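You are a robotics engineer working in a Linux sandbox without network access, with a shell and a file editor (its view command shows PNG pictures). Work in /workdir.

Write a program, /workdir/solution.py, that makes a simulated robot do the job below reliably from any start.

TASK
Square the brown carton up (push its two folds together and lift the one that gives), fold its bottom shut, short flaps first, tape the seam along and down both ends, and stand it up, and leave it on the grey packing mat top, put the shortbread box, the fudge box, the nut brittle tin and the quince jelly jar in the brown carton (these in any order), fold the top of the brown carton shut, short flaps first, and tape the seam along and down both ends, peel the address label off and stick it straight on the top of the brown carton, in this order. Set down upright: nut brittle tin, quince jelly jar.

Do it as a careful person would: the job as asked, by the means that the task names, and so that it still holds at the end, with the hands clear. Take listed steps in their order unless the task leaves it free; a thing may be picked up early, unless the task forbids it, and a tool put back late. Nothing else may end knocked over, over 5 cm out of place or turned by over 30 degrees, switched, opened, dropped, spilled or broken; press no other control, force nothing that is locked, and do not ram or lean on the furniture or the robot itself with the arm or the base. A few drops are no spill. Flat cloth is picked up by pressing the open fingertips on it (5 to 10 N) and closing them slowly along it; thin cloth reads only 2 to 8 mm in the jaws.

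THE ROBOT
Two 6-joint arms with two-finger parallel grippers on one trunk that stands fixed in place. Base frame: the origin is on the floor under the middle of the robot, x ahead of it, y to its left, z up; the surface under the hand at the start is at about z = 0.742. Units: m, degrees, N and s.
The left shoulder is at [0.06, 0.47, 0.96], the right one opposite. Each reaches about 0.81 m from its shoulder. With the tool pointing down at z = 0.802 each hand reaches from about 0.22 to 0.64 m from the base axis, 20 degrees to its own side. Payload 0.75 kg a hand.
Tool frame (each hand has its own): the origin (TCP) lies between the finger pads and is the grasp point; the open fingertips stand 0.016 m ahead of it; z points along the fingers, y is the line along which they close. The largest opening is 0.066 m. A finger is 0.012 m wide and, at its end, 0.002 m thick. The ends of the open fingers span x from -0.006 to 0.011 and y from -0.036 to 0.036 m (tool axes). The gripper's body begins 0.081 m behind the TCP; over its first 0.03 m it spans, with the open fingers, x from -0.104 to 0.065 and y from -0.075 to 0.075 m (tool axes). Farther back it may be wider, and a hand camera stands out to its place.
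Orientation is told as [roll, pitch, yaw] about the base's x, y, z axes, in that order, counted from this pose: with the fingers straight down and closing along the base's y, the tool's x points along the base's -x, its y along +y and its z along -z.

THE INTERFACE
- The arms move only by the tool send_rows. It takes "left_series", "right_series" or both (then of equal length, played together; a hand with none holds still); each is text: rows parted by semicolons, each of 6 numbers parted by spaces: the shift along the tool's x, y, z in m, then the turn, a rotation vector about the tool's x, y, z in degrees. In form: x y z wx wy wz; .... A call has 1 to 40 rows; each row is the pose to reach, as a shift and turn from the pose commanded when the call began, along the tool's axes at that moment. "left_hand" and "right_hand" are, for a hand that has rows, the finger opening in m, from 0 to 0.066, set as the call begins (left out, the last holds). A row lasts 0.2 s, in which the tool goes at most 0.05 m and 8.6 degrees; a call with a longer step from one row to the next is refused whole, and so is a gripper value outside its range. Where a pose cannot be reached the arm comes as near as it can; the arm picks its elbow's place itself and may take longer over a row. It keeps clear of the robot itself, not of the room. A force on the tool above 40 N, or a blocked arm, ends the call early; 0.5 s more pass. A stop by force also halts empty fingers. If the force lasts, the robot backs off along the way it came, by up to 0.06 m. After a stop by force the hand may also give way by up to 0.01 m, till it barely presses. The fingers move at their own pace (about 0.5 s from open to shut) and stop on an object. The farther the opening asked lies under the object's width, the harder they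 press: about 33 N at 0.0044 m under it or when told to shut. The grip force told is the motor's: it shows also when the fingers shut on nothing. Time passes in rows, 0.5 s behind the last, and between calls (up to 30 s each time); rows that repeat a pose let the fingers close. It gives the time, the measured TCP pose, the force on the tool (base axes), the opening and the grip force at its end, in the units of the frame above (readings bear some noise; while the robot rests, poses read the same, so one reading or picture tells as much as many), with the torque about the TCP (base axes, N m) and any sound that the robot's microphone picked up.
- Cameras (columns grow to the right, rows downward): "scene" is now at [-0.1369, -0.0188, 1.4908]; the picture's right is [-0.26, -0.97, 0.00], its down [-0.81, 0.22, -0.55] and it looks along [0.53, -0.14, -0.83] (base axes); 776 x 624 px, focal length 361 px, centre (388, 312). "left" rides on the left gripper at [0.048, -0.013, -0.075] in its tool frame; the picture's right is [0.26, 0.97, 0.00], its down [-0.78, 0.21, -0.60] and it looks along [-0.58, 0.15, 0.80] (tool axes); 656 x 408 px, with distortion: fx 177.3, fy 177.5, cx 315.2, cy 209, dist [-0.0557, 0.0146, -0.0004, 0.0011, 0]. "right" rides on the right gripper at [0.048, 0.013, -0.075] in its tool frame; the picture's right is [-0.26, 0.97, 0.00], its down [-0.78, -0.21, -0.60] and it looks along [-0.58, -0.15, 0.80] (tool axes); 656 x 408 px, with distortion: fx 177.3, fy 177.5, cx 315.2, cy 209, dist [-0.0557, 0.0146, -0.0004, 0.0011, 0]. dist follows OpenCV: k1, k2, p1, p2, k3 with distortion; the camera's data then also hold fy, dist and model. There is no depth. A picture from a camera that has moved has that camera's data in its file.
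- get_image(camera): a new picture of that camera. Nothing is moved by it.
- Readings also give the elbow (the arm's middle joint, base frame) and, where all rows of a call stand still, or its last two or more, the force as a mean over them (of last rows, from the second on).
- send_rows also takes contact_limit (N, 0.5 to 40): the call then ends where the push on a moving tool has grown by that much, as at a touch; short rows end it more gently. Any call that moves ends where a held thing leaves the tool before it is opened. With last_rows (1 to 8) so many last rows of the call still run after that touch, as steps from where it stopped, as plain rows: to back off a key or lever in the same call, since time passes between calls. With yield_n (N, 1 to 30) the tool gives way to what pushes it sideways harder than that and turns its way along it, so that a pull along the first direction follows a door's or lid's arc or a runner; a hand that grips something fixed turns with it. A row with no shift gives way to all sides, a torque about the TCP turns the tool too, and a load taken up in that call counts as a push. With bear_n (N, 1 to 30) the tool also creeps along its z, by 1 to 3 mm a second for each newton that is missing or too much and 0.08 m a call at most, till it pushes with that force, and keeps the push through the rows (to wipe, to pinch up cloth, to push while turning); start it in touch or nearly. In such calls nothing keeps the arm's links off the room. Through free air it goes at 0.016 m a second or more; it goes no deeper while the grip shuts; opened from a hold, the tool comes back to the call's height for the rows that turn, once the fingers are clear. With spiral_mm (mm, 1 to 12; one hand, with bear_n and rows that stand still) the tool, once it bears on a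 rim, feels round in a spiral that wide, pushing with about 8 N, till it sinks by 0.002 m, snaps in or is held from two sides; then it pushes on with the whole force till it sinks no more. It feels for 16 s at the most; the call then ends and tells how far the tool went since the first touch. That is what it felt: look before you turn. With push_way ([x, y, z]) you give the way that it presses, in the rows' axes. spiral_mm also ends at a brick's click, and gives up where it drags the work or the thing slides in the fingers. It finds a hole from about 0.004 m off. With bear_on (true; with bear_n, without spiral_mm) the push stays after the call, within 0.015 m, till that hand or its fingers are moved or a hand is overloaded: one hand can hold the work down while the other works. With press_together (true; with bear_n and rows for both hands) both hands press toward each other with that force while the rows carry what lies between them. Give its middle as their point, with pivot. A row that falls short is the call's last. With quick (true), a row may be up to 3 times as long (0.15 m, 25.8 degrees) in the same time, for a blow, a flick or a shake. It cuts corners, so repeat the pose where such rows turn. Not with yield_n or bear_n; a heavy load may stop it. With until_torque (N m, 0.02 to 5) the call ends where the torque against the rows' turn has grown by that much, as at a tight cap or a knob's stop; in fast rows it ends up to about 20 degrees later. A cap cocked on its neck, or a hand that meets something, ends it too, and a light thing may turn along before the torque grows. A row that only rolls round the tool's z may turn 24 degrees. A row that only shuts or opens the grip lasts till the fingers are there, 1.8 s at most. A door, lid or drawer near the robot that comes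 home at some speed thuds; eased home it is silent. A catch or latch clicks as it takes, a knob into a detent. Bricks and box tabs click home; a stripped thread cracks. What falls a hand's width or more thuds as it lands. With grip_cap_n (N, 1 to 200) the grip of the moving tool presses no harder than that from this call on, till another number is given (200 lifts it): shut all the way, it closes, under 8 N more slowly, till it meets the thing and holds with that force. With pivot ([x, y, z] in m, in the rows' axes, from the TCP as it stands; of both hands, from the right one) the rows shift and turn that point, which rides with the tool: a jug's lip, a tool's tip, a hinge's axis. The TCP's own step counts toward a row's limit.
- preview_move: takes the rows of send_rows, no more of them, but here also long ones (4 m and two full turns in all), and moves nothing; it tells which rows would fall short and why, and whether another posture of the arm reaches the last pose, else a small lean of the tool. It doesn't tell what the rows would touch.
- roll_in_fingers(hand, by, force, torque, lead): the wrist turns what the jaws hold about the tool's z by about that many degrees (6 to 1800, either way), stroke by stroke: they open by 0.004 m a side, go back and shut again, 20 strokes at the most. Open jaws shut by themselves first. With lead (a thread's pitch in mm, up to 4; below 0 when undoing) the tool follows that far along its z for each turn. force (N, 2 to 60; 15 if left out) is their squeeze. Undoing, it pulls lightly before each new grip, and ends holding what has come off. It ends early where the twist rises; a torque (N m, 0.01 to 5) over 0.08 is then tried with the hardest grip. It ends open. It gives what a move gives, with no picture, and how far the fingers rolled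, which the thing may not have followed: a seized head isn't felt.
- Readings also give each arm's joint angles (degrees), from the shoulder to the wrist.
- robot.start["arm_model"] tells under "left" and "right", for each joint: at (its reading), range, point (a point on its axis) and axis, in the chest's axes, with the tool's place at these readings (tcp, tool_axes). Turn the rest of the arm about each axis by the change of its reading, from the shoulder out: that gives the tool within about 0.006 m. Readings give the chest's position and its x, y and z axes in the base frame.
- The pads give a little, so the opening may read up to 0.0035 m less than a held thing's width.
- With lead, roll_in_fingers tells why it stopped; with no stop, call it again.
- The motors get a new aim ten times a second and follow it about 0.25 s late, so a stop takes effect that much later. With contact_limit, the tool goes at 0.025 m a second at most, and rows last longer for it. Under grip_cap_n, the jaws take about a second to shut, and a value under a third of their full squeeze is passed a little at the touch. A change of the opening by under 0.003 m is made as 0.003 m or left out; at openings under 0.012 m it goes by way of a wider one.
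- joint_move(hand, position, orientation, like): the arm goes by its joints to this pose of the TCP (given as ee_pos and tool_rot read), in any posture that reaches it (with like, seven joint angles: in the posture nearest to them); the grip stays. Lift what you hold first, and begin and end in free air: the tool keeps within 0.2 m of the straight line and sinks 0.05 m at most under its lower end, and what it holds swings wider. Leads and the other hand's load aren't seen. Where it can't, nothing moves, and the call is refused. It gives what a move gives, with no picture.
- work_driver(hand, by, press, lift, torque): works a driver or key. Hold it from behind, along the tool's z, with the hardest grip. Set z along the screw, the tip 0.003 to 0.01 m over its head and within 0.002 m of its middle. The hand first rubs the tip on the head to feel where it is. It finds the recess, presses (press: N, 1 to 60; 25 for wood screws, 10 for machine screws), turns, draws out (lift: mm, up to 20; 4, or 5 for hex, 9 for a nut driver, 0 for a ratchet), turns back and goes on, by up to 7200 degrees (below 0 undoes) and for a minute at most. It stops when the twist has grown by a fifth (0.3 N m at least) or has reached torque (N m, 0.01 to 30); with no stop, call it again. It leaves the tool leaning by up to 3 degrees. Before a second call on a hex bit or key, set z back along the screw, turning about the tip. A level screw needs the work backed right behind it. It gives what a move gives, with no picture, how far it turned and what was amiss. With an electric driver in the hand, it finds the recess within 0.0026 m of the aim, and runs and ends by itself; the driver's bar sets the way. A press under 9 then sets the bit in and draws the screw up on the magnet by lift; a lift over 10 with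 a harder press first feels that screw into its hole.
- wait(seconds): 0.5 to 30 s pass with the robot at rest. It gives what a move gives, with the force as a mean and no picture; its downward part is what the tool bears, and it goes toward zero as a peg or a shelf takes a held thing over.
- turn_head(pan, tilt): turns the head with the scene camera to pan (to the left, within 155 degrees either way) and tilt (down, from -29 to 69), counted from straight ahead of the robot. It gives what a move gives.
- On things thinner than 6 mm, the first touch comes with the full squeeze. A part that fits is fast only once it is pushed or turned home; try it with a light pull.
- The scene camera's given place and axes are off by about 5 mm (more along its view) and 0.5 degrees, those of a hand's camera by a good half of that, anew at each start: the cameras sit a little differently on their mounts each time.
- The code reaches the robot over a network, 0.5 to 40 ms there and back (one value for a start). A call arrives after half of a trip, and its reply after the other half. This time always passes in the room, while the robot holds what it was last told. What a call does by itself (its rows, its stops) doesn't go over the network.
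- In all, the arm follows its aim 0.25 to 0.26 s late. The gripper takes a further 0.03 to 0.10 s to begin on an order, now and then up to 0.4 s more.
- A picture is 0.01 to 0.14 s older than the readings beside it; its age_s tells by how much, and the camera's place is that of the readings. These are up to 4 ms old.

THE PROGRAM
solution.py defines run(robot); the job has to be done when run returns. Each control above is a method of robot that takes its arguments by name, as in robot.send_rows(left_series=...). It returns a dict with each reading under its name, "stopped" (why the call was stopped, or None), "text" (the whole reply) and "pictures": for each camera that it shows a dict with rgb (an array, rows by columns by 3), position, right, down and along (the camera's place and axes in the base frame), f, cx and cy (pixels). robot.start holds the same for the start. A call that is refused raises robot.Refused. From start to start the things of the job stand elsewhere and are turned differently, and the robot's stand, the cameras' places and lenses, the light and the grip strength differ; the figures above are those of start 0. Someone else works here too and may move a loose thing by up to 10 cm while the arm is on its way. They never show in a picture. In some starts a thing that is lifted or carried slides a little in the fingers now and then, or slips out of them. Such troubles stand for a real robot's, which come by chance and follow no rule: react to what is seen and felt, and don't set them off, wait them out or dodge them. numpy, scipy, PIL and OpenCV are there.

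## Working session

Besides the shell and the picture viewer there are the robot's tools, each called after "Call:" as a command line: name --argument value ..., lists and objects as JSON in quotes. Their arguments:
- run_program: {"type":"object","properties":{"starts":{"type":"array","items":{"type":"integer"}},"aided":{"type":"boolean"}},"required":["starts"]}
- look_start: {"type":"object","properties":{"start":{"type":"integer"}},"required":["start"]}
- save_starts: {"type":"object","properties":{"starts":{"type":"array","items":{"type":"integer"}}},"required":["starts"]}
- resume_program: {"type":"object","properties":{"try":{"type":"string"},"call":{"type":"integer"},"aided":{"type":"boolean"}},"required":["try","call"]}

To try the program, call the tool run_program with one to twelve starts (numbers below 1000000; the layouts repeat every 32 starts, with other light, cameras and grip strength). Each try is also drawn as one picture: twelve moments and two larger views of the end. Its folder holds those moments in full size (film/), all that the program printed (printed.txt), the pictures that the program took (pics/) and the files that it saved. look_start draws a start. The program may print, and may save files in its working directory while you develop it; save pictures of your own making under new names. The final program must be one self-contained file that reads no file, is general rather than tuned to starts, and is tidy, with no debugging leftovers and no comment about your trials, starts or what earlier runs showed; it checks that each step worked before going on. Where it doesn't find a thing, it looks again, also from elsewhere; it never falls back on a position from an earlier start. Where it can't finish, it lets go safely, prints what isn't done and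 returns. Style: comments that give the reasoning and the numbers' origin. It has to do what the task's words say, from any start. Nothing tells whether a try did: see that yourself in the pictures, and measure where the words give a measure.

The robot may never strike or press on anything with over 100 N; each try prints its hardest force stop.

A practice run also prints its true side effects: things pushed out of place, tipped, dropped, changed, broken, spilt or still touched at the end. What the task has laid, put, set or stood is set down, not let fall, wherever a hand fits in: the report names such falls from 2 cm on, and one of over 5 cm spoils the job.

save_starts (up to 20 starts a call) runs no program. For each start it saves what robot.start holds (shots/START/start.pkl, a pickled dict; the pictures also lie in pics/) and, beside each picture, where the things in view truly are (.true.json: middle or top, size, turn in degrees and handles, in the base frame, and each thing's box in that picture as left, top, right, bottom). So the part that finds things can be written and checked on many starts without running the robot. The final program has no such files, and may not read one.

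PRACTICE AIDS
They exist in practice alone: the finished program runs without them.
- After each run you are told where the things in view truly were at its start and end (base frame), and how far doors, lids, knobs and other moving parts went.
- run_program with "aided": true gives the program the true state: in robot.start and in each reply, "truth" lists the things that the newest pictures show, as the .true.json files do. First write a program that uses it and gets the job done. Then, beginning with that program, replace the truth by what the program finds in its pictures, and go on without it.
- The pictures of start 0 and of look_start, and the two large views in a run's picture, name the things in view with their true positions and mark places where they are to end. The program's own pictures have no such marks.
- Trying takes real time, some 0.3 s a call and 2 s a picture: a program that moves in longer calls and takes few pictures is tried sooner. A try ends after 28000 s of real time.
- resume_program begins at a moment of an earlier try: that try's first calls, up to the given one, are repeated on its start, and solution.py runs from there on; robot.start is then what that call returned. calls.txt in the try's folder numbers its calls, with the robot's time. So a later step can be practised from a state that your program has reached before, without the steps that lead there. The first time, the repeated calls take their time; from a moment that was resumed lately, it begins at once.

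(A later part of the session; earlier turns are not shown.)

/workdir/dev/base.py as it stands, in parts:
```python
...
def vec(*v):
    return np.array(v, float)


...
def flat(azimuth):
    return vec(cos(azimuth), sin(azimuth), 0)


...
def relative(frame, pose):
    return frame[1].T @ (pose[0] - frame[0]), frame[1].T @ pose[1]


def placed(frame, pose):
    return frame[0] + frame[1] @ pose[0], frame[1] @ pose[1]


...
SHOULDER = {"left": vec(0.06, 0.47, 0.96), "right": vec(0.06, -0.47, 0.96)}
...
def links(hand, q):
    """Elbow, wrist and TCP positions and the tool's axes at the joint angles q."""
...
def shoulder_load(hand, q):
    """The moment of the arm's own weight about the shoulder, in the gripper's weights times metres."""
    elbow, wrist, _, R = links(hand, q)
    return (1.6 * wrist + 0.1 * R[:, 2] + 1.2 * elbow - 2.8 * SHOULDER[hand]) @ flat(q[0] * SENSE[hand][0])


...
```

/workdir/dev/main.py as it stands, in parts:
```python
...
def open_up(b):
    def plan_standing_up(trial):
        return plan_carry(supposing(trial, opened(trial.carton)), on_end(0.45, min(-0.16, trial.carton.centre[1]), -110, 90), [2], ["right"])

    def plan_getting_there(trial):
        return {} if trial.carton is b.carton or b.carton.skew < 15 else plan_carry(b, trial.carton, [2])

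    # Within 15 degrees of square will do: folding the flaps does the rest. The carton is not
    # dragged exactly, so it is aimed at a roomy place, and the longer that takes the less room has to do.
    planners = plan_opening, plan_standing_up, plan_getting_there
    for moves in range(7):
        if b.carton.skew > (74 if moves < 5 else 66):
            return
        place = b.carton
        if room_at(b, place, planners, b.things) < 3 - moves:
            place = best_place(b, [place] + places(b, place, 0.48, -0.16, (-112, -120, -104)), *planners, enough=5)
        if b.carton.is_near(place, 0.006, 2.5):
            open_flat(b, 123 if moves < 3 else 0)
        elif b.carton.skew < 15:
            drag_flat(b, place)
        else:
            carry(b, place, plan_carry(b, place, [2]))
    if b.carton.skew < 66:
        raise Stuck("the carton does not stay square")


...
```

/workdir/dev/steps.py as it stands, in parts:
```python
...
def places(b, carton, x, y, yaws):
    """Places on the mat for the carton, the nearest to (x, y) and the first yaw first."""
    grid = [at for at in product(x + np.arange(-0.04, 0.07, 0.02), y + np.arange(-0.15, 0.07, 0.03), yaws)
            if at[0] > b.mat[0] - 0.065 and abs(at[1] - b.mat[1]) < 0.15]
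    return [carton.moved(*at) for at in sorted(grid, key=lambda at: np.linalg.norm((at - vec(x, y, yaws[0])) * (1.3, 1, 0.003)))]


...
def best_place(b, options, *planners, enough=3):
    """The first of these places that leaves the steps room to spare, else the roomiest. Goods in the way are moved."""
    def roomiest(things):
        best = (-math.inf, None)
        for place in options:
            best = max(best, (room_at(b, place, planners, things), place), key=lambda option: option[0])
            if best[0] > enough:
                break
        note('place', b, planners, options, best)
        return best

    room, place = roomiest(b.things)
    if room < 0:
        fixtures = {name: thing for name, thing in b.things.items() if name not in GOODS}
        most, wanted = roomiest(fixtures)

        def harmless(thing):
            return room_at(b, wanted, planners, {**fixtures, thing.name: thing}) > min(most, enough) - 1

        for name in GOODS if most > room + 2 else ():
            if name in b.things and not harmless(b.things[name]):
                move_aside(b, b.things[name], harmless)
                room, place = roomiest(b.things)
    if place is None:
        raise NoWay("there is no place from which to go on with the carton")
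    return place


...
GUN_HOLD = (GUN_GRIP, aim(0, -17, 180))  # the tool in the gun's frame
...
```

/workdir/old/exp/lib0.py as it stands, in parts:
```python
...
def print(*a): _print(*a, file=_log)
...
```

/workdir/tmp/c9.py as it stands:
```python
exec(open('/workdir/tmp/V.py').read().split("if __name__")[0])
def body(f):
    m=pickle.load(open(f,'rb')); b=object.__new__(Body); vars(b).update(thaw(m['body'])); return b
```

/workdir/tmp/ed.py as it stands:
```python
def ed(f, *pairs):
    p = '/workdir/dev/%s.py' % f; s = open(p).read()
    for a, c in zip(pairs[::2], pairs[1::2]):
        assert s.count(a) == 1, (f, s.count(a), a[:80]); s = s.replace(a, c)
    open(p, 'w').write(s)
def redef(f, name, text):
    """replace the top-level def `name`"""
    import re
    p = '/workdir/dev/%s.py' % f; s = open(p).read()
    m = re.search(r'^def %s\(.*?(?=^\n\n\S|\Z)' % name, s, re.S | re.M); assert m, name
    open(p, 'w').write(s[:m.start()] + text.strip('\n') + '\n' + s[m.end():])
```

```bash
cd /workdir/tmp; cat > p.py <<'EOF'
from ed import *
ed('main', '''            place = best_place(b, [place] + places(b, place, 0.48, -0.16, (-112, -120, -104)), *planners, enough=5)''',
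'''            grids = places(b, place, 0.48, -0.16, (-112, -120, -104)) + places(b, place, 0.47, -0.175, (-112, -116, -108))
            place = best_place(b, [place] + grids, *planners, enough=5)''')
EOF
python3 p.py; cd ..; ./mk 3; time ./fk 10 15 24 30 | cut -c1-200; for n in 10 15 24 30; do echo "$n: $(grep -E '^PLACE' tmp/fake/$n/log.txt | cut -d' ' -f3-10 | tr '\n' ';')"; done; grep -n "unpin\|raise_walls(b" dev/steps.py; sed -n '/^def plan_tumble/,$p' dev/steps.py | sed -n '8,200p'
```

```text
10: fake 10 ok: calls 67 time 96  | mv 1 carry 1 drag 1 low: lift_the_fold:-28  slow planning 16 
15: fake 15 ok: calls 52 time 82  | mv 0 carry 1 drag 1 low: lift_the_fold:-22 pin_the_ledge:-0 pin_the_ledge:-0  
24: fake 24 ok: calls 67 time 97  | mv 1 carry 1 drag 1 low: pin_the_ledge:-180  
30: fake 30 ok: calls 52 time 78  | mv 0 carry 1 drag 1 low: pin_the_ledge:-14 pin_the_ledge:1 pin_the_ledge:1  
10: -0 nr 94 c[460 -280 748] yaw-112 zt90;4 nr 94 c[460 -280 748] yaw-112 zt90;4 nr 94 c[460 -280 748] yaw-112 zt90;
15: -0 nr 212 c[470 -265 748] yaw-116 zt90;1 nr 216 c[450 -265 748] yaw-116 zt90;-0 nr 0 c[470 -265 748] yaw-116 zt90;1 nr 216 c[450 -265 748] yaw-116 zt90;
24: 5 nr 216 c[450 -265 748] yaw-116 zt90;
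30: 1 nr 227 c[510 -265 748] yaw-112 zt90;1 nr 0 c[510 -265 748] yaw-112 zt90;
339:def raise_walls(b, least):
378:def unpin(b):
391:        raise_walls(b, least)
395:    unpin(b); show(b, 'unpinned')
        # Fingertips hold on a wall only while they lie about level, so they lean 12 degrees at most.
        def roll_the_carton(lean, phase, roll):
            side = EZ * cos(phase) + near * sin(phase)
            R = tool(-out * cos(lean) - side * sin(lean), np.cross(out, side), out) @ rz(roll)
            middle = carton.centre + 0.005 * EZ + 0.02 * near + out * (SHORT / 2 + BOARD)
            beside, on = (relative(way[0], put(middle + out * gap, R, fingertip())) for gap in (0.02, 0.001))
            return ([raised(placed(way[0], beside), 0.13), placed(way[0], beside), placed(way[0], on)]
                    + [pushing(placed(frame, on), -8 * frame[1] @ carton.R.T @ out) for frame in way]
                    + [placed(way[-1], beside), raised(placed(way[-1], beside), 0.13)])
        plans[hand] = b.choose(hand, roll_the_carton, product((12, 4), (45, 65, 25, 90), (0, 180)))
    return plans


def tumble(b):
    route = take_positions(b, plan_tumble(b), tumbled(b.carton))
    b.move_both(route[1:2], {hand: 0.04 for hand in HANDS})
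    b.settle(*HANDS)
    b.move_both(route[2:4], step=0.006); show(b, 'clamped')
    b.move_both(route[4:-3], step=0.012, swing=4); show(b, 'over')
    b.move_both(route[-3:-2], step=0.004); show(b, 'down')
    b.move_both(route[-2:-1], step=0.008)
    b.move_both(route[-1:])
    finish(b)


def plan_spreading(b, flaps):
    """Two facing flaps are bent outward at once, so that the light carton does not tip. From 98 degrees they return to 54."""
    carton, plans = b.carton, {}
    for hand in HANDS:
        i = carton.side_of(flaps, hand)
        first = carton.flaps[i]

        def spread_a_flap(tilt, turned, roll):
            R = aim(heading(carton.flap(i)[0] - SHOULDER[hand]) + turned, tilt, roll)

            def at(angle, gap=0.0):
                hinge, way, normal = carton.flap(i, angle)
                lever = np.interp(-angle, (0, 45, 90), (0.064, 0.05, 0.044))
                torque = 0 if gap else (0.007, 0.005)[i % 2] * (first - angle)  # N m a degree, as felt
                return pushing(put(hinge + way * lever - normal * (0.005 + gap), R, fingertip()), normal * torque / lever)
            return ([raised(at(first, 0.02), 0.06), at(first, 0.02)] + [at(angle) for angle in np.linspace(first, -98, 7)]
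                    + [at(angle, 0.005) for angle in (-70, -45)] + [raised(at(-45, 0.005), 0.1)])
        others = [other_hand(*[pose[:2] for pose in plans["left"].route[1:3]])] if plans else []
        plans[hand] = b.choose(hand, spread_a_flap, product((15, 25, 35), (0, 40, -40), (0, 180, 90, -90)), [carton.folded(-98, *flaps), *others])
    return plans


def spread(b, flaps):
    route = take_positions(b, plan_spreading(b, flaps), b.carton.folded(-54, *flaps))
    b.move_both(route[1:2], {hand: 0.0 for hand in HANDS})
    b.settle(*HANDS)
    b.move_both(route[2:-3], step=0.008); show(b, 'out')
    b.wait(1)
    b.move_both(route[-3:], step=0.015)
    finish(b)
real	0m27.445s
user	0m53.414s
sys	0m0.204s
```

```bash
cd /workdir; cat dev/pack.py
```

```text
# ---------------------------------------------------------------- packing

def transfer(thing, over, target, pick, drop, tilt, roll, lean):
    """The hand's route, with the thing's foot as high as `over` on the way; up there the fingers may lean more."""
    start, end = thing.grasp(pick, tilt, roll), target.grasp(drop, tilt, roll)
    up = [(raised(pose, over - at.foot[2])[0], aim(azimuth, tilt + lean, roll)) for pose, at, azimuth in ((start, thing, pick), (end, target, drop))]
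    return [up[0], raised(start, 0.05), start, raised(start, 0.05), *up, raised(end, 0.07), end, raised(end, 0.07), up[1]]


# The heights to clear (the goods, the carton's flaps), and the fingers' tilts to try.
INTO_CARTON, ON_TABLE = ([0.91], (8, 0, 16, 24)), ((0.845, 0.93), (8, 20, 32, 45))


def jaws_for(b, hand, thing):
    """The opening with which to come down on a thing, and the room that the fingers need beside it.

    Wide open, unless a neighbour stands too close for that; then it may be brushed.
    """
    if any(finger_room([thing.grasp(a, 8, 0)], 0.066, b.around(thing.name)) > 0.003 for a in thing.azimuths(hand)):
        return 0.066, 0.003
    return thing.size[1] + 0.009, -0.003


def plan_move(b, hand, thing, targets, heights, tilts):
    """A plan that takes a thing to one of these places; None if there is none."""
    obstacles, jaws = [b.carton, *b.around(thing.name), *contents(b)], jaws_for(b, hand, thing)

    def fits(pose, opening, room):
        return (overreach(hand, *pose) < 0 and finger_room([pose], opening, obstacles) > room
                and rate_route(hand, [pose], obstacles, least=3)[1] is not None)

    def options():
        for tilt, roll in product(tilts, (0, 180)):
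            picks = [a for a in thing.azimuths(hand) if fits(thing.grasp(a, tilt, roll), *jaws)]
            for target in targets if picks else ():
                drops = [a for a in target.azimuths(hand) if fits(target.grasp(a, tilt, roll), thing.size[1] + 0.006, 0.003)]
                yield from product([thing], heights, [target], picks[:2], drops[:2], [tilt], [roll], (0, 18))

    try:
        return choose(hand, transfer, options(), obstacles, 8, 1)
    except NoWay:
        return None


def move_thing(b, hand, plan):
    thing, over, target, pick, *posture = plan.option
    log('move', hand, thing.name, thing.foot, target.foot, pick, posture)
    b.begin(hand, plan)
    b.move(hand, raised(plan.route[1], 0.02), jaws=0.066)
    found = recheck(b, hand, thing, 0.27)
    route = transfer(found, over, target, pick + found.yaw - thing.yaw, *posture)
    b.move(hand, raised(route[2], 0.035))
    b.settle(hand); show(b, 'above', thing)
    recheck(b, hand, found, 0.135)
    b.grip(hand, jaws_for(b, hand, thing)[0])
    b.move(hand, route[2], step=0.015)
    b.grip(hand, 0.0); show(b, 'grip', thing)
    high = b.pose(hand)[0][2] - route[2][0][2]  # the fingers hold it this much higher than planned

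    def lower(rest):
        """Down until the thing stands; how far above `rest` that is."""
        b.settle(hand); show(b, 'over', thing)
        b.move(hand, raised(rest, 0.02), step=0.015)
        for _ in range(2):  # the joints' friction may pass for a touch once
            b.move(hand, raised(rest, min(high, 0) - 0.004), step=0.004, contact_limit=10); show(b, 'down', thing)
            above = b.pose(hand)[0][2] - rest[0][2] - high
            if above < 0.005:
                break
        return above

    if not grips(b, hand, thing):
        raise Stuck("the %s hand missed the %s" % (hand, thing.name))
    b.holding = b.things.pop(thing.name)
    try:
        b.move(hand, *route[3:7], step=0.025)
        if lower(route[7]) > (0.012 if thing.round else 0.017):
            raise Stuck("the %s does not go down into its place" % thing.name)
    except Stuck:
        if grips(b, hand, thing):
            b.move(hand, raised(b.goal(hand), max(0, route[4][0][2] - b.goal(hand)[0][2])), route[4], route[3], step=0.025)
            lower(route[2])
            raise
        print("The %s slipped from the fingers." % thing.name)
        if np.linalg.norm((b.pose(hand)[0] - route[7][0])[:2]) > 0.02:
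            raise
    b.holding = None
    b.grip(hand, thing.size[1] + 0.007)
    b.move(hand, *route[8:], step=0.02); show(b, 'free', thing)
    return target


def slot(carton, name, count):
    """The place in the carton for the first or second box or can.

    The cans stand on the bare floor between the short flaps; the boxes lie across on those flaps, which slope by 11 degrees.
    """
    yaw = wrap(carton.yaw, 180)
    x, y, floor, lean = (((0, -0.026, BOARD, 0), (0, 0.038, BOARD, 0)) if blank(name).round
                         else ((0.066, 0, 2 * BOARD, -11), (-0.066, 0, 2 * BOARD, 11)))[count]
    return Thing(name, *(carton.centre + rz(yaw) @ vec(x, y, 0))[:2], yaw + 90, MAT + floor, lean)


def contents(b):
    return [slot(b.carton, name, count) for name, count in b.packed.items()]


def free_slots(b, name):
    taken = [count for other, count in b.packed.items() if blank(other).round == blank(name).round]
    return {slot(b.carton, name, count): count for count in (0, 1) if count not in taken}


def free_spots(b, thing):
    """Places on the table for a thing, clear of all else and of the edges (0.19 before and 0.45 left of the mat's middle)."""
    spots = [thing.at(x, y, heading(vec(x, y, 0) - SHOULDER["right"]) + turned)
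             for x in b.mat[0] + np.arange(-0.145, 0.2, 0.02) for y in b.mat[1] + np.arange(0, 0.42, 0.02)
             for turned in ((0,) if thing.round else (15, 45, -15, -60))]
    solids = [b.carton, *b.around(thing.name)]
    return [spot for spot in spots if spot.rim()[:, 0].min() > b.mat[0] - 0.185 and spot.rim()[:, 1].max() < b.mat[1] + 0.44
            and all(solid(spot.rim() + z * EZ).min() > 0.018 for solid in solids for z in (0.01, 0.11, 0.15))]


def set_down(b, thing, spots):
    """Bring a thing to the first of these spots that a hand can get it to; False if there is none."""
    for spot, hand in ((spot, hand) for spot in spots for hand in HANDS):
        if plan := plan_move(b, hand, thing, [spot], *ON_TABLE):
            b.things[thing.name] = move_thing(b, hand, plan)
            park(b, hand)
            see_things(b, thing.name)
            return True
    return False


def move_aside(b, thing, harmless=bool):
    """Bring a thing to the left of the mat, the farther the better."""
    spots = [spot for spot in free_spots(b, thing) if spot.foot[1] > b.mat[1] + 0.24 and spot.foot[0] < b.mat[0] + 0.1]
    return set_down(b, thing, filter(harmless, sorted(spots, key=lambda spot: -spot.foot[1])))


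def pack_one(b):
    """One thing goes into the carton, or to a spot from which the right hand can take it there."""
    loose = [whereabouts(b, name) for name in GOODS if name not in b.packed]
    # The boxes go in first: the taller cans would leave the fingers no room beside them.
    due = [thing for thing in loose if not thing.round] or loose
    for thing, hand in product(due, ("right", "left")):
        slots = free_slots(b, thing.name)
        if plan := plan_move(b, hand, thing, slots, *INTO_CARTON):
            b.packed[thing.name] = slots[move_thing(b, hand, plan)]
            b.expected, b.mishaps = b.carton, 0
            return finish(b)
    for thing in due:
        spots = sorted(free_spots(b, thing), key=lambda spot: np.linalg.norm(spot.foot[:2] - (0.2, 0)))[:40]
        if set_down(b, thing, (spot for spot in spots if plan_move(b, "right", spot, free_slots(b, thing.name), *INTO_CARTON))):
            return None

    def out_of_the_way(thing):
        return min(box(thing.rim()).min() for box in due) > 0.035

    for thing in loose:
        if thing not in due and not out_of_the_way(thing) and move_aside(b, thing, out_of_the_way):
            return None
    raise NoWay("no hand can bring the %s to the carton" % due[0].name)


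# ---------------------------------------------------------------- the label

BITE = 0.012  # how far the fingertips reach over the label's end


def label_grip(yaw, slope, turned, side):
    """Tool axes for pinching a label's end that points along `yaw` and `slope` downward; the fingers cross it by `turned`."""
    return rz(yaw) @ ry(slope) @ edgewise(turned, 90, side)


def peeling(feeder, steepest, turned, least, side):
    """The left hand pinches the overhanging end and lifts it at 45 degrees; the fingers slope with it as far as the wrist can."""
    along = flat(feeder.yaw)
    bar = feeder.label() - (LABEL[0] / 2 - OVERHANG) * along

    def at(peeled, angle):
        free = OVERHANG - BITE + peeled
        point = bar + (peeled - free * cos(angle)) * along + free * sin(angle) * EZ
        return put(point, label_grip(feeder.yaw, np.clip(angle, least, steepest), turned, side), fingertip())
    start = at(0, 0)
    return ([raised(backed(start, 0.05), 0.06), backed(start, 0.04), start, at(0, 20)]
            + [at(peeled, min(45, 25 + 1000 * peeled)) for peeled in np.arange(0.01, 0.111, 0.02)] + [raised(at(0.11, 45), 0.04)])


def label_spot(carton):
    """On the lid's left half, lengthwise."""
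    top, seam = carton.lid()
    return top + 0.03 * np.cross(seam, EZ), seam


def plan_sticking(b, turned, side):
    """The label is lowered free end first, and the right hand dabs it on before the left lets go."""
    middle, seam = label_spot(b.carton)
    free = LABEL[0] - BITE

    def lay_the_label(slope):
        def at(angle):
            point = middle + (free * cos(angle) - LABEL[0] / 2) * seam + (free * sin(angle) + 0.003) * EZ
            return put(point, label_grip(heading(-seam), slope - 0.3 * angle, turned, side), fingertip())
        return [raised(at(28), 0.05)] + [at(angle) for angle in (28, 22, 15, 8, 0)] + [backed(at(0), 0.04), raised(backed(at(0), 0.06), 0.08)]

    return {"left": b.choose("left", lay_the_label, product((28, 22, 34)), [b.carton], enough=8), "right": plan_dabbing(b)}


def plan_dabbing(b):
    middle, seam = label_spot(b.carton)

    def dab_the_label(turned, tilt, roll):
        R = aim(heading(-seam) + 90 - turned, tilt, roll)
        return [put(middle + s * seam + z * EZ, R, fingertip()) for s in (-0.045, 0.045) for z in (0.1, 0)]
    return b.choose("right", dab_the_label, product((0, 15, -15), (25, 40), (0, 180)), [b.carton], enough=8)


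def plan_peeling(b):
    options = product([whereabouts(b, "label feeder")], (45, 30, 18), (0, -20, 20), (12, 17), (1, -1))
    return choose("left", peeling, options, [b.carton, *b.around()], enough=5)


def whiteness(b, points):
    """How white (-0.5 to 1) the head sees these points."""
    view = look(b)
    share = sample(likeness(view, tints(view, b.mat), WHITE), view.project(points)).mean(); note('white', b, view, share)
    return share


def on_feeder(b):
    return whiteness(b, whereabouts(b, "label feeder").patches(None)[0]) > 0.4


def peel_label(b, plan):
    feeder, *posture = plan.option
    b.begin("left", plan)
    b.grip("left", 0.066)
    feeder = recheck(b, "left", feeder, 0.2)
    route = peeling(feeder, *posture)
    b.move("left", route[1], jaws=0.03)
    b.settle("left")
    b.move("left", route[2], step=0.01)
    b.settle("left"); show(b, 'astride', 'address label')
    b.grip("left", 0.0)
    b.move("left", *route[3:-2], step=0.005, swing=3)
    b.pinch = posture[1], posture[3]
    b.move("left", *route[-2:], step=0.005, swing=3); show(b, 'peeled', 'address label')


def dab(b, plan, *spots):
    middle, seam = label_spot(b.carton)
    for s in spots:
        pose = put(middle + s * seam, plan.route[0][1], fingertip())
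        b.move("right", raised(pose, 0.012), jaws=0.04)
        b.move("right", pose, pushing(pose, -8 * EZ), step=0.005)
        b.move("right", raised(pose, 0.012))


def lay_label(b, plans):
    route = plans["left"].route
    take_positions(b, plans, b.carton)
    if on_feeder(b):
        b.pinch = None
        raise Stuck("the label is still on the feeder")
    b.settle("left"); show(b, 'over', 'address label')
    b.move("left", *route[1:4], step=0.005)
    b.pinch, b.label_laid = None, True
    b.move("left", *route[4:6], step=0.005); show(b, 'laid', 'address label')
    dab(b, plans["right"], -0.04, -0.02)
    b.grip("left", 0.008)
    b.move("left", route[6], step=0.006)
    b.move("left", route[7])
    park(b, "left")
```

```bash
cd /workdir; cat > tmp/e4.py <<'EOF'
exec(open('/workdir/tmp/c9.py').read())
for Q in (((-10, 90, 0, 90, 80), (-10, 105, 0, 40, 0), (-10, 110, 0, -15, 0), (-10, 110, 0, -85, 0), (0, 100, 0, -35, 0)),
          ((5, 80, 0, 85, 80), (5, 100, 0, 30, 0), (5, 115, 0, -35, 0), (10, 110, 0, -98, 0), (5, 105, 0, -45, 0))):
  for q in Q:
    q=vec(-5,*q); e,w,p,R=links('right',q); g=placed((p,R), relative(GUN_HOLD,(np.zeros(3),np.eye(3))))
    print(q, 'tcp',p.round(2),'gun',g[0].round(2),'load %.2f'%(shoulder_load('right',q)+0.58*(g[0]-SHOULDER['right'])@flat(q[0])), 'pitch',q[1]+q[2]+q[4])
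  print()
EOF
python3 tmp/e4.py; grep -n -B12 -A3 "STOP 351" runs/082_start79/log.txt | cut -c1-170; grep -n -B6 -A8 "STOP 621" runs/082_start93/log.txt | cut -c1-170; grep -l "left the tool" runs/08[01]_*/log.txt runs/07[6-9]_*/log.txt | head -40 | while read f; do grep -H "STUCK.*left the tool" $f | cut -c1-150; done
```

```text
[ -5. -10.  90.   0.  90.  80.] tcp [ 0.4  -0.5   1.12] gun [ 0.36 -0.41  1.14] load 0.68 pitch 170.0
[ -5. -10. 105.   0.  40.   0.] tcp [ 0.51 -0.51  1.1 ] gun [ 0.42 -0.53  1.06] load 0.78 pitch 135.0
[ -5. -10. 110.   0. -15.   0.] tcp [ 0.56 -0.51  1.23] gun [ 0.54 -0.54  1.14] load 0.87 pitch 85.0
[ -5. -10. 110.   0. -85.   0.] tcp [ 0.41 -0.5   1.41] gun [ 0.49 -0.53  1.36] load 0.77 pitch 15.0
[ -5.   0. 100.   0. -35.   0.] tcp [ 0.59 -0.52  1.29] gun [ 0.6  -0.54  1.2 ] load 1.05 pitch 65.0

[-5.  5. 80.  0. 85. 80.] tcp [ 0.48 -0.51  1.08] gun [ 0.44 -0.42  1.11] load 0.95 pitch 170.0
[ -5.   5. 100.   0.  30.   0.] tcp [ 0.58 -0.52  1.03] gun [ 0.49 -0.53  0.99] load 1.03 pitch 135.0
[ -5.   5. 115.   0. -35.   0.] tcp [ 0.6  -0.52  1.12] gun [ 0.58 -0.54  1.03] load 1.06 pitch 85.0
[ -5.  10. 110.   0. -98.   0.] tcp [ 0.5  -0.51  1.28] gun [ 0.57 -0.54  1.22] load 1.06 pitch 22.0
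[ -5.   5. 105.   0. -45.   0.] tcp [ 0.61 -0.52  1.24] gun [ 0.61 -0.55  1.14] load 1.11 pitch 65.0

151-#327 st [85 13 43 1 -10] [81 -0 13 38 1] [79 -2 13 38 1] m0.39 F[1 -1 5] rip
152-#329 st [108 13 40 1 -10] [107 -2 13 36 1] [106 -2 13 36 -0] m0.39 F[1 -1 5] rip
153-#331 pressed c[453 -177 868] yaw-32 zt0 sk89 f[91 104 91 104 1 0 2 0] | l e[1 0 5] F[-3 4 16] w0 r e[1 -3 3] F[2 0 5] w22
154-#333 st [114 17 30 0 0] [119 1 15 32 1] [118 0 14 32 -0] m0.38 F[-1 -5 -1] 
155-#335 st [135 17 12 0 0] [138 5 16 14 1] [136 3 17 13 1] m0.36 F[-1 -6 -2] 
156-#337 st [133 -4 12 0 0] [136 -1 -6 14 1] [135 -2 -6 14 1] m0.36 F[1 0 -1] 
157-#339 st [127 -4 12 -4 0] [127 -4 -6 15 2] [127 -4 -8 15 1] m0.36 F[-1 6 -10] rip
158-#341 st [127 -4 12 -9 -1] [117 -8 -12 17 2] [117 -8 -14 17 1] m0.35 F[-5 2 -8] 
159-#343 st [127 -14 12 -9 -1] [117 -1 -23 17 3] [117 -1 -24 17 2] m0.36 F[-6 -3 -2] rip
160-#345 st [127 -26 15 -9 -1] [117 -2 -31 20 3] [117 -2 -32 19 2] m0.35 F[-4 3 -0] 
161-#347 st [127 -38 19 -9 -1] [118 -1 -46 25 3] [118 -2 -47 24 2] m0.36 F[-4 4 -1] rip
162-#349 torn c[461 -182 868] yaw-30 zt0 sk89 f[91 104 91 104 1 0 2 0] | l e[0 -0 5] F[-2 1 15] w0 r e[-1 -2 3] F[2 5 -4] w22
163:STOP 351 stopped (right hand): the held thing left the tool; the commanded pose is now the measured one
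164-TEXT 351 heard: thud
165-TEXT 351 stopped (right hand): the held thing left the tool; the commanded pose is now the measured one
166-STUCK 351 shut and tape the bottom stopped (right hand): the held thing left the tool; the commanded pose is now the measured one
314-#607 holding c[453 -133 794] yaw143 zt0 sk93 f[88 90 90 90 90 90 90 90] | l e[1 3 2] F[-2 3 16] w66 r e[2 1 -0] F[-1 -0 5] w0
315-#610 SEE c[447 -133 794] yaw143 zt0 sk92 f[92 90 94 90 90 90 90 90] shown 0.31 err[1 0 0 0 -0] f[4 0 3 0]
316-r tape_the_seam room 10 [20] [6 32 91 -47 -64 55] 
317-#613 recheck tape gun [500 -564 7] score 0.18 err[-2 0 1]
318-#618 recheck tape gun [500 -564 6] score 0.12 err[-2 0 0]
319-#620 grip c[454 -133 794] yaw143 zt0 sk93 f[88 90 90 90 90 90 90 90] | l e[2 3 2] F[-1 2 15] w66 r e[1 0 0] F[1 0 3] w22
320:STOP 621 stopped in row 6 (right hand): the held thing left the tool; the commanded pose is now the measured one
321-STUCK 621 shut and tape the top stopped in row 6 (right hand): the held thing left the tool; the commanded pose is now the measured one
322-#631 SEE c[446 -133 794] yaw143 zt0 sk94 f[90 90 55 90 90 90 90 90] shown 0.33 err[-0 -0 0 -0 1] f[2 0 4 1]
323-#632 thing label feeder [581 76 326] score 1.13 err[1 -1 -1]
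324-#632 thing tape gun [497 -563 8] score 0.86 err[-5 1 0]
325-PLACE room 12 nr 0 c[446 -133 794] yaw143 zt0 sk94 f[90 90 55 90 90 90 90 90]
326-l fold_a_long_flap room 15 [40, 55, 180] [44 42 63 54 43 107] 
327-r fold_a_long_flap room 15 [0, 55, 180] [29 -7 131 81 20 86] 
328-l hold_both_flaps room 12 [35, 50, 180, (135, 62)] [55 34 76 -148 -25 -41] 
```

```bash
cd /workdir/tmp; cat > p.py <<'EOF'
from ed import *
ed('steps', '((-10, 90, 0, 90, 80), (-10, 105, 0, 40, 0), (-10, 110, 0, -15, 0), (-10, 110, 0, -85, 0), (0, 100, 0, -35, 0))',
 '((3, 82, 0, 85, 80), (2, 100, 0, 33, 0), (0, 112, 0, -27, 0), (0, 109, 0, -94, 0), (0, 105, 0, -40, 0))',
 '    if room < 0:\n        fixtures', '    if room < enough - 3:\n        fixtures')
EOF
python3 p.py; cd ..; ./mk; time ./fk 0 3 4 5 6 9 10 11 16 20 30 31 | cut -c1-200
```

```text
0: fake 0 ok: calls 515 time 881  | mv 7 carry 7 drag 1 low: pin_the_ledge:-49  
3: fake 3 ok: calls 528 time 898  | mv 8 carry 7 drag 1 low: pin_the_ledge:-7  
4: fake 4 ok: calls 514 time 879  | mv 7 carry 7 drag 1 low: pin_the_ledge:-7  
5: fake 5 ok: calls 494 time 852  | mv 6 carry 7 drag 1 low: lift_the_fold:-5  
6: fake 6 ok: calls 527 time 896  | mv 8 carry 7 drag 1 low: lift_the_fold:-8  
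9: fake 9 ok: calls 527 time 896  | mv 8 carry 7 drag 1 low: pin_the_ledge:-18  
10: fake 10 ok: calls 498 time 857  | mv 7 carry 7 drag 1 low: lift_the_fold:-28  slow planning 16 
11: fake 11 ok: calls 493 time 851  | mv 6 carry 7 drag 1 low: lift_the_fold:-2 lift_the_fold:-0 pin_the_ledge:-70  
16: fake 16 ok: calls 532 time 906  | mv 8 carry 7 drag 1 low: lift_the_fold:-2 lift_the_fold:-6 tape_the_seam:0  
20: fake 20 ok: calls 512 time 874  | mv 7 carry 7 drag 1 low: lift_the_fold:-41  
30: fake 30 ok: calls 499 time 858  | mv 7 carry 7 drag 1 low: pin_the_ledge:-14  slow planning 15 
31: fake 31 ok: calls 529 time 902  | mv 8 carry 7 drag 1 low: lift_the_fold:-10 tape_the_seam:0  
real	1m47.484s
user	3m30.062s
sys	0m0.794s
```

Call:
run_program --starts '[96,99,100,101,102,105,106,107,112,116,126,127]' --aided true

```text
start 96: the program ran to its end; ended at 1164 s after 724 calls; force stops 0; side effects: none; picture: runs/086_start96/film.png
truly, at the start (base frame, m): brown carton middle [0.41, -0.085, 0.743], turned -90.0 degrees; grey packing mat top top [0.41, -0.16, 0.741], turned -90.0 degrees; shortbread box middle [0.318, 0.209, 0.76], turned 125.0 degrees; brown carton inside top [0.365, -0.085, 0.82], turned -90.0 degrees; fudge box middle [0.305, 0.105, 0.758], turned 4.0 degrees; nut brittle tin middle [0.406, 0.071, 0.772], turned 165.0 degrees; quince jelly jar middle [0.45, 0.231, 0.769], turned -153.0 degrees; address label middle [0.53, 0.15, 0.815], turned -90.0 degrees; label feeder middle [0.556, 0.15, 0.777], turned -90.0 degrees; brown carton back bottom flap middle [0.321, -0.235, 0.752], turned to 0.0 degrees (shut 90.0, open 0.0); brown carton front bottom flap middle [0.321, -0.085, 0.743], turned to 0.0 degrees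 (shut 90.0, open 0.0); brown carton back wall middle [0.41, -0.235, 0.752], turned to 178.0 degrees (shut 90.0, open 0.0); brown carton left bottom flap middle [0.325, -0.05, 0.75], turned to 0.0 degrees (shut 90.0, open 0.0); brown carton left wall middle [0.41, -0.05, 0.75], turned to 2.0 degrees (shut 90.0, open 0.0); brown carton back top flap middle [0.499, -0.235, 0.752], turned to 0.0 degrees (shut 90.0, open 0.0); brown carton front top flap middle [0.499, -0.085, 0.743], turned to 0.0 degrees (shut 90.0, open 0.0)
truly, at the end (base frame, m): brown carton middle [0.38, -0.196, 0.794], turned 156.0 degrees; grey packing mat top top [0.41, -0.16, 0.741], turned -90.0 degrees; address label middle [0.422, -0.094, 0.847], turned -114.0 degrees; red tape gun middle [0.427, -0.461, 0.769], turned 6.0 degrees; yellow dot key middle [0.271, -0.755, 0.749], turned 0.0 degrees; blue dot key middle [0.33, -0.755, 0.749], turned 0.0 degrees; brown carton front top flap middle [0.396, -0.161, 0.844], turned to 90.1 degrees (shut 90.0, open 0.0); pink dot key middle [0.375, -0.755, 0.749], turned 0.0 degrees; red dot key middle [0.437, -0.755, 0.749], turned 0.0 degrees; green dot key middle [0.489, -0.755, 0.749], turned 0.0 degrees
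truly, parts that move: brown carton back bottom flap turns from 90 (shut) to 0 (open) degrees: 0 at the start, -11.5 to 90.6 on the way, 90 at the end; brown carton front bottom flap turns from 90 (shut) to 0 (open) degrees: 0 at the start, -6.3 to 90.6 on the way, 90 at the end; brown carton back wall turns from 90 (shut) to 0 (open) degrees: 178 at the start, 46.7 to 178 on the way, 92.6 at the end; brown carton left bottom flap turns from 90 (shut) to 0 (open) degrees: 0 at the start, 0 to 172 on the way, 89.7 at the end; brown carton left wall turns from 90 (shut) to 0 (open) degrees: 2 at the start, 2 to 133.3 on the way, 87.4 at the end; brown carton back top flap turns from 90 (shut) to 0 (open) degrees: 0 at the start, -109.4 to 90.3 on the way, 90.3 at the end; brown carton front top flap turns from 90 (shut) to 0 (open) degrees: 0 at the start, -98.9 to 90.3 on the way, 90.1 at the end; brown carton left top flap turns from 90 (shut) to 0 (open) degrees: 0 at the start, -105 to 136.3 on the way, 90 at the end

start 99: the program ran to its end; ended at 247 s after 110 calls; force stops 1, the hardest at 48 N; side effects: parcel front bottom is still touched; parcel left bottom is still touched; picture: runs/086_start99/film.png
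truly, at the start (base frame, m): brown carton middle [0.46, -0.035, 0.743], turned -90.0 degrees; grey packing mat top top [0.46, -0.11, 0.741], turned -90.0 degrees; shortbread box middle [0.375, 0.25, 0.76], turned -2.0 degrees; brown carton inside top [0.415, -0.035, 0.82], turned -90.0 degrees; fudge box middle [0.316, 0.156, 0.758], turned 25.0 degrees; nut brittle tin middle [0.424, 0.127, 0.771], turned -161.0 degrees; quince jelly jar middle [0.48, 0.274, 0.769], turned -54.0 degrees; address label middle [0.58, 0.2, 0.815], turned -90.0 degrees; label feeder middle [0.606, 0.2, 0.777], turned -90.0 degrees; brown carton left bottom flap middle [0.375, 0.0, 0.75], turned to 0.0 degrees (shut 90.0, open 0.0); brown carton front bottom flap middle [0.371, -0.035, 0.743], turned to 0.0 degrees (shut 90.0, open 0.0); brown carton back bottom flap middle [0.371, -0.185, 0.752], turned to 0.0 degrees (shut 90.0, open 0.0); brown carton left wall middle [0.46, 0.0, 0.75], turned to 2.0 degrees (shut 90.0, open 0.0); brown carton back wall middle [0.46, -0.185, 0.752], turned to 178.0 degrees (shut 90.0, open 0.0); brown carton left top flap middle [0.545, 0.0, 0.75], turned to 0.0 degrees (shut 90.0, open 0.0); brown carton front top flap middle [0.549, -0.035, 0.743], turned to 0.0 degrees (shut 90.0, open 0.0)
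truly, at the end (base frame, m): brown carton middle [0.33, 0.425, 0.954], turned -18.0 degrees; grey packing mat top top [0.46, -0.11, 0.741], turned -90.0 degrees; shortbread box middle [0.375, 0.25, 0.76], turned -2.0 degrees; fudge box middle [0.316, 0.156, 0.758], turned 25.0 degrees; nut brittle tin middle [0.424, 0.127, 0.771], turned -161.0 degrees; quince jelly jar middle [0.48, 0.274, 0.769], turned -54.0 degrees; address label middle [0.58, 0.2, 0.815], turned -90.0 degrees; brown carton front bottom flap middle [0.296, 0.399, 1.032], turned to -4.0 degrees (shut 90.0, open 0.0); brown carton left bottom flap middle [0.268, 0.424, 1.023], turned to -3.0 degrees (shut 90.0, open 0.0); brown carton left wall middle [0.3, 0.445, 0.947], turned to 4.8 degrees (shut 90.0, open 0.0); brown carton back bottom flap middle [0.435, 0.372, 1.083], turned to 0.0 degrees (shut 90.0, open 0.0); brown carton right bottom flap middle [0.467, 0.353, 1.087], turned to -0.0 degrees (shut 90.0, open 0.0); brown carton back wall middle [0.469, 0.396, 1.004], turned to 175.2 degrees (shut 90.0, open 0.0); brown carton left top flap middle [0.332, 0.468, 0.872], turned to -1.1 degrees (shut 90.0, open 0.0); brown carton front top flap middle [0.363, 0.449, 0.875], turned to -0.1 degrees (shut 90.0, open 0.0); brown carton right wall middle [0.499, 0.376, 1.011], turned to 4.8 degrees (shut 90.0, open 0.0)
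truly, parts that move: brown carton left bottom flap turns from 90 (shut) to 0 (open) degrees: 0 at the start, -5.7 to 0.5 on the way, -3 at the end; brown carton front bottom flap turns from 90 (shut) to 0 (open) degrees: 0 at the start, -4.8 to 0.1 on the way, -4 at the end; brown carton back bottom flap turns from 90 (shut) to 0 (open) degrees: 0 at the start, 0 to 0 on the way, 0 at the end; brown carton left wall turns from 90 (shut) to 0 (open) degrees: 2 at the start, 2 to 5 on the way, 4.8 at the end; brown carton back wall turns from 90 (shut) to 0 (open) degrees: 178 at the start, 175 to 178 on the way, 175.2 at the end; brown carton left top flap turns from 90 (shut) to 0 (open) degrees: 0 at the start, -1.3 to 0 on the way, -1.1 at the end; brown carton front top flap turns from 90 (shut) to 0 (open) degrees: 0 at the start, -0.2 to 1.5 on the way, -0.1 at the end; brown carton back top flap turns from 90 (shut) to 0 (open) degrees: 0 at the start, -1.3 to 0 on the way, -1.3 at the end
Could not square the carton up: stopped in row 6 (right hand): the force on the tool passed its limit at 48 N (the readings are from after the stop); the commanded pose is now the measured one.
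Could not square the carton up: there is no place from which to go on with the carton.
Could not square the carton up: there is no place from which to go on with the carton.
Could not square the carton up: there is no place from which to go on with the carton.

start 100: the program ran to its end; ended at 1229 s after 773 calls; force stops 0; side effects: none; picture: runs/086_start100/film.png
truly, at the start (base frame, m): brown carton middle [0.46, -0.085, 0.743], turned -90.0 degrees; grey packing mat top top [0.46, -0.16, 0.741], turned -90.0 degrees; shortbread box middle [0.419, 0.221, 0.76], turned -85.0 degrees; brown carton inside top [0.415, -0.085, 0.82], turned -90.0 degrees; fudge box middle [0.31, 0.113, 0.758], turned 94.0 degrees; nut brittle tin middle [0.491, 0.116, 0.771], turned -117.0 degrees; quince jelly jar middle [0.486, 0.243, 0.769], turned -96.0 degrees; address label middle [0.58, 0.15, 0.815], turned -90.0 degrees; brown carton front bottom flap middle [0.371, -0.085, 0.743], turned to 0.0 degrees (shut 90.0, open 0.0); brown carton left bottom flap middle [0.375, -0.05, 0.75], turned to 0.0 degrees (shut 90.0, open 0.0); brown carton back bottom flap middle [0.371, -0.235, 0.752], turned to 0.0 degrees (shut 90.0, open 0.0); label feeder middle [0.606, 0.15, 0.777], turned -90.0 degrees; brown carton left wall middle [0.46, -0.05, 0.75], turned to 2.0 degrees (shut 90.0, open 0.0); brown carton back wall middle [0.46, -0.235, 0.752], turned to 178.0 degrees (shut 90.0, open 0.0); brown carton left top flap middle [0.545, -0.05, 0.75], turned to 0.0 degrees (shut 90.0, open 0.0); brown carton front top flap middle [0.549, -0.085, 0.743], turned to 0.0 degrees (shut 90.0, open 0.0)
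truly, at the end (base frame, m): brown carton middle [0.405, -0.195, 0.794], turned 143.0 degrees; address label middle [0.462, -0.106, 0.847], turned -126.0 degrees; red tape gun middle [0.479, -0.462, 0.769], turned 6.0 degrees; yellow dot key middle [0.322, -0.755, 0.749], turned 0.0 degrees; blue dot key middle [0.38, -0.755, 0.749], turned 0.0 degrees; brown carton front top flap middle [0.428, -0.164, 0.844], turned to 90.1 degrees (shut 90.0, open 0.0); pink dot key middle [0.425, -0.755, 0.749], turned 0.0 degrees
truly, parts that move: brown carton front bottom flap turns from 90 (shut) to 0 (open) degrees: 0 at the start, -2.2 to 90.6 on the way, 90 at the end; brown carton left bottom flap turns from 90 (shut) to 0 (open) degrees: 0 at the start, 0 to 170.6 on the way, 89.7 at the end; brown carton back bottom flap turns from 90 (shut) to 0 (open) degrees: 0 at the start, -11.7 to 90.6 on the way, 90 at the end; brown carton left wall turns from 90 (shut) to 0 (open) degrees: 2 at the start, 2 to 135 on the way, 87.4 at the end; brown carton back wall turns from 90 (shut) to 0 (open) degrees: 178 at the start, 45 to 178 on the way, 92.6 at the end; brown carton left top flap turns from 90 (shut) to 0 (open) degrees: 0 at the start, -105.2 to 136.3 on the way, 90 at the end; brown carton front top flap turns from 90 (shut) to 0 (open) degrees: 0 at the start, -97.1 to 90.3 on the way, 90.1 at the end; brown carton back top flap turns from 90 (shut) to 0 (open) degrees: 0 at the start, -104.3 to 90.3 on the way, 90.3 at the end
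Could not pack the goods: the right hand missed the fudge box.

start 101: the program ran to its end; ended at 1197 s after 747 calls; force stops 0; side effects: none; picture: runs/086_start101/film.png
truly, at the start (base frame, m): brown carton middle [0.388, -0.182, 0.743], turned -89.0 degrees; grey packing mat top top [0.41, -0.21, 0.741], turned -90.0 degrees; shortbread box middle [0.321, 0.166, 0.76], turned -1.0 degrees; brown carton inside top [0.344, -0.182, 0.82], turned -89.0 degrees; fudge box middle [0.301, 0.055, 0.758], turned 0.0 degrees; nut brittle tin middle [0.448, 0.05, 0.771], turned -94.0 degrees; quince jelly jar middle [0.452, 0.125, 0.769], turned 65.0 degrees; address label middle [0.625, 0.087, 0.815], turned -88.0 degrees; brown carton left bottom flap middle [0.303, -0.148, 0.75], turned to 0.0 degrees (shut 90.0, open 0.0); brown carton front bottom flap middle [0.299, -0.183, 0.743], turned to 0.0 degrees (shut 90.0, open 0.0); brown carton left wall middle [0.387, -0.146, 0.75], turned to 2.0 degrees (shut 90.0, open 0.0); brown carton left top flap middle [0.472, -0.145, 0.75], turned to 0.0 degrees (shut 90.0, open 0.0); brown carton back bottom flap middle [0.302, -0.333, 0.752], turned to 0.0 degrees (shut 90.0, open 0.0); brown carton back wall middle [0.391, -0.331, 0.752], turned to 178.0 degrees (shut 90.0, open 0.0); brown carton front top flap middle [0.477, -0.18, 0.743], turned to 0.0 degrees (shut 90.0, open 0.0); brown carton back top flap middle [0.48, -0.33, 0.752], turned to 0.0 degrees (shut 90.0, open 0.0)
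truly, at the end (base frame, m): brown carton middle [0.382, -0.2, 0.794], turned 156.0 degrees; grey packing mat top top [0.41, -0.21, 0.741], turned -90.0 degrees; address label middle [0.42, -0.096, 0.847], turned -113.0 degrees; red tape gun middle [0.466, -0.524, 0.769], turned 13.0 degrees; brown carton front top flap middle [0.397, -0.165, 0.844], turned to 90.1 degrees (shut 90.0, open 0.0); yellow dot key middle [0.271, -0.805, 0.749], turned 0.0 degrees; blue dot key middle [0.33, -0.805, 0.749], turned 0.0 degrees; pink dot key middle [0.375, -0.805, 0.749], turned 0.0 degrees
truly, parts that move: brown carton left bottom flap turns from 90 (shut) to 0 (open) degrees: 0 at the start, 0 to 172 on the way, 89.7 at the end; brown carton front bottom flap turns from 90 (shut) to 0 (open) degrees: 0 at the start, -2.2 to 90.6 on the way, 90 at the end; brown carton left wall turns from 90 (shut) to 0 (open) degrees: 2 at the start, 2 to 135 on the way, 87.4 at the end; brown carton left top flap turns from 90 (shut) to 0 (open) degrees: 0 at the start, -102.5 to 131.8 on the way, 90 at the end; brown carton back bottom flap turns from 90 (shut) to 0 (open) degrees: 0 at the start, -11.2 to 90.6 on the way, 90 at the end; brown carton back wall turns from 90 (shut) to 0 (open) degrees: 178 at the start, 45 to 178 on the way, 92.6 at the end; brown carton front top flap turns from 90 (shut) to 0 (open) degrees: 0 at the start, -98.5 to 90.3 on the way, 90.1 at the end; brown carton back top flap turns from 90 (shut) to 0 (open) degrees: 0 at the start, -107.3 to 90.3 on the way, 90.3 at the end

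start 102: the program ran to its end; ended at 1646 s after 1075 calls; force stops 0; side effects: none; picture: runs/086_start102/film.png
truly, at the start (base frame, m): brown carton middle [0.454, -0.164, 0.743], turned -90.0 degrees; grey packing mat top top [0.46, -0.16, 0.741], turned -90.0 degrees; shortbread box middle [0.341, 0.221, 0.76], turned -4.0 degrees; brown carton inside top [0.409, -0.163, 0.82], turned -90.0 degrees; fudge box middle [0.34, 0.136, 0.758], turned -78.0 degrees; nut brittle tin middle [0.426, 0.112, 0.771], turned -116.0 degrees; quince jelly jar middle [0.438, 0.198, 0.769], turned -2.0 degrees; address label middle [0.565, 0.181, 0.815], turned -120.0 degrees; brown carton front bottom flap middle [0.365, -0.163, 0.743], turned to 0.0 degrees (shut 90.0, open 0.0); brown carton left bottom flap middle [0.369, -0.128, 0.75], turned to 0.0 degrees (shut 90.0, open 0.0); brown carton back bottom flap middle [0.365, -0.313, 0.752], turned to 0.0 degrees (shut 90.0, open 0.0); brown carton left wall middle [0.454, -0.128, 0.75], turned to 2.0 degrees (shut 90.0, open 0.0); brown carton back wall middle [0.454, -0.313, 0.752], turned to 178.0 degrees (shut 90.0, open 0.0); brown carton left top flap middle [0.539, -0.128, 0.75], turned to 0.0 degrees (shut 90.0, open 0.0); brown carton front top flap middle [0.543, -0.164, 0.743], turned to 0.0 degrees (shut 90.0, open 0.0); brown carton back top flap middle [0.543, -0.313, 0.752], turned to 0.0 degrees (shut 90.0, open 0.0)
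truly, at the end (base frame, m): brown carton middle [0.403, -0.203, 0.794], turned 140.0 degrees; address label middle [0.466, -0.119, 0.847], turned -130.0 degrees; red tape gun middle [0.523, -0.496, 0.769], turned 18.0 degrees; yellow dot key middle [0.321, -0.755, 0.749], turned 0.0 degrees; brown carton front top flap middle [0.428, -0.173, 0.844], turned to 90.2 degrees (shut 90.0, open 0.0); blue dot key middle [0.38, -0.755, 0.749], turned 0.0 degrees; pink dot key middle [0.425, -0.755, 0.749], turned 0.0 degrees; brown carton left top flap middle [0.506, -0.19, 0.841], turned to 90.0 degrees (shut 90.0, open 0.0); red dot key middle [0.487, -0.755, 0.749], turned 0.0 degrees
truly, parts that move: brown carton front bottom flap turns from 90 (shut) to 0 (open) degrees: 0 at the start, -4.8 to 90.6 on the way, 90 at the end; brown carton left bottom flap turns from 90 (shut) to 0 (open) degrees: 0 at the start, 0 to 172 on the way, 89.7 at the end; brown carton back bottom flap turns from 90 (shut) to 0 (open) degrees: 0 at the start, -10.2 to 90.6 on the way, 90 at the end; brown carton left wall turns from 90 (shut) to 0 (open) degrees: 2 at the start, 2 to 135 on the way, 87.4 at the end; brown carton back wall turns from 90 (shut) to 0 (open) degrees: 178 at the start, 45 to 178 on the way, 92.6 at the end; brown carton left top flap turns from 90 (shut) to 0 (open) degrees: 0 at the start, -104.9 to 136.3 on the way, 90 at the end; brown carton front top flap turns from 90 (shut) to 0 (open) degrees: 0 at the start, -110.3 to 90.3 on the way, 90.2 at the end; brown carton back top flap turns from 90 (shut) to 0 (open) degrees: 0 at the start, -100.8 to 90.3 on the way, 90.3 at the end
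Could not shut and tape the bottom: the strip of tape has a gap.
Could not shut and tape the bottom: the strip of tape has a gap.
The tape may be short in places.
Could not pack the goods: the fudge box is not where it was.
Could not shut and tape the top: the strip of tape has a gap.
The tape may be short in places.

start 105: the program ran to its end; ended at 1225 s after 783 calls; force stops 0; side effects: none; picture: runs/086_start105/film.png
truly, at the start (base frame, m): grey packing mat top top [0.46, -0.16, 0.741], turned -90.0 degrees; shortbread box middle [0.395, 0.217, 0.76], turned -14.0 degrees; brown carton inside top [0.402, -0.089, 0.82], turned -102.0 degrees; fudge box middle [0.386, 0.114, 0.758], turned 2.0 degrees; nut brittle tin middle [0.487, 0.123, 0.771], turned -175.0 degrees; quince jelly jar middle [0.505, 0.209, 0.769], turned 135.0 degrees; address label middle [0.663, 0.126, 0.815], turned -72.0 degrees; brown carton front bottom flap middle [0.359, -0.08, 0.743], turned to 0.0 degrees (shut 90.0, open 0.0); brown carton left bottom flap middle [0.37, -0.047, 0.75], turned to 0.0 degrees (shut 90.0, open 0.0); brown carton back bottom flap middle [0.329, -0.227, 0.752], turned to 0.0 degrees (shut 90.0, open 0.0); brown carton left wall middle [0.453, -0.064, 0.75], turned to 2.0 degrees (shut 90.0, open 0.0); brown carton back wall middle [0.416, -0.245, 0.752], turned to 178.0 degrees (shut 90.0, open 0.0); brown carton left top flap middle [0.536, -0.081, 0.75], turned to 0.0 degrees (shut 90.0, open 0.0); brown carton front top flap middle [0.533, -0.116, 0.743], turned to 0.0 degrees (shut 90.0, open 0.0); brown carton back top flap middle [0.503, -0.263, 0.752], turned to 0.0 degrees (shut 90.0, open 0.0); label feeder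 middle [0.687, 0.134, 0.777], turned -72.0 degrees
truly, at the end (base frame, m): brown carton middle [0.408, -0.197, 0.794], turned 143.0 degrees; address label middle [0.472, -0.112, 0.846], turned -127.0 degrees; red tape gun middle [0.468, -0.504, 0.769], turned -1.0 degrees; yellow dot key middle [0.321, -0.755, 0.749], turned 0.0 degrees; blue dot key middle [0.38, -0.755, 0.749], turned 0.0 degrees; brown carton front top flap middle [0.43, -0.166, 0.844], turned to 90.2 degrees (shut 90.0, open 0.0); pink dot key middle [0.425, -0.755, 0.749], turned 0.0 degrees; brown carton left top flap middle [0.512, -0.179, 0.841], turned to 90.0 degrees (shut 90.0, open 0.0); red dot key middle [0.487, -0.755, 0.749], turned 0.0 degrees
truly, parts that move: brown carton front bottom flap turns from 90 (shut) to 0 (open) degrees: 0 at the start, -3.9 to 90.9 on the way, 90 at the end; brown carton left bottom flap turns from 90 (shut) to 0 (open) degrees: 0 at the start, 0 to 172 on the way, 89.7 at the end; brown carton back bottom flap turns from 90 (shut) to 0 (open) degrees: 0 at the start, -11.8 to 90.9 on the way, 90 at the end; brown carton left wall turns from 90 (shut) to 0 (open) degrees: 2 at the start, 2 to 135 on the way, 89.4 at the end; brown carton back wall turns from 90 (shut) to 0 (open) degrees: 178 at the start, 45 to 178 on the way, 90.6 at the end; brown carton left top flap turns from 90 (shut) to 0 (open) degrees: 0 at the start, -102.5 to 136.3 on the way, 90 at the end; brown carton front top flap turns from 90 (shut) to 0 (open) degrees: 0 at the start, -97.8 to 90.3 on the way, 90.2 at the end; brown carton back top flap turns from 90 (shut) to 0 (open) degrees: 0 at the start, -104.5 to 90.3 on the way, 90.3 at the end
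The shortbread box slipped from the fingers.
Could not pack the goods: stopped in row 5 (left hand): the held thing left the tool; the commanded pose is now the measured one.
Could not pack the goods: the nut brittle tin is not where it was.

start 106: the program ran to its end; ended at 1204 s after 749 calls; force stops 0; side effects: none; picture: runs/086_start106/film.png
truly, at the start (base frame, m): grey packing mat top top [0.41, -0.26, 0.741], turned -90.0 degrees; shortbread box middle [0.312, 0.126, 0.76], turned 4.0 degrees; brown carton inside top [0.399, -0.2, 0.82], turned -122.0 degrees; fudge box middle [0.33, 0.014, 0.758], turned -28.0 degrees; nut brittle tin middle [0.428, 0.003, 0.771], turned 180.0 degrees; quince jelly jar middle [0.428, 0.105, 0.769], turned -176.0 degrees; address label middle [0.551, 0.042, 0.815], turned -95.0 degrees; brown carton left bottom flap middle [0.383, -0.149, 0.75], turned to 0.0 degrees (shut 90.0, open 0.0); label feeder middle [0.577, 0.04, 0.777], turned -95.0 degrees; brown carton front bottom flap middle [0.361, -0.177, 0.743], turned to 0.0 degrees (shut 90.0, open 0.0); brown carton left wall middle [0.455, -0.194, 0.75], turned to 2.0 degrees (shut 90.0, open 0.0); brown carton back bottom flap middle [0.281, -0.303, 0.752], turned to 0.0 degrees (shut 90.0, open 0.0); brown carton back wall middle [0.356, -0.351, 0.752], turned to 178.0 degrees (shut 90.0, open 0.0); brown carton back top flap middle [0.431, -0.398, 0.752], turned to 0.0 degrees (shut 90.0, open 0.0); brown carton left top flap middle [0.527, -0.24, 0.75], turned to 0.0 degrees (shut 90.0, open 0.0); brown carton front top flap middle [0.511, -0.272, 0.743], turned to 0.0 degrees (shut 90.0, open 0.0)
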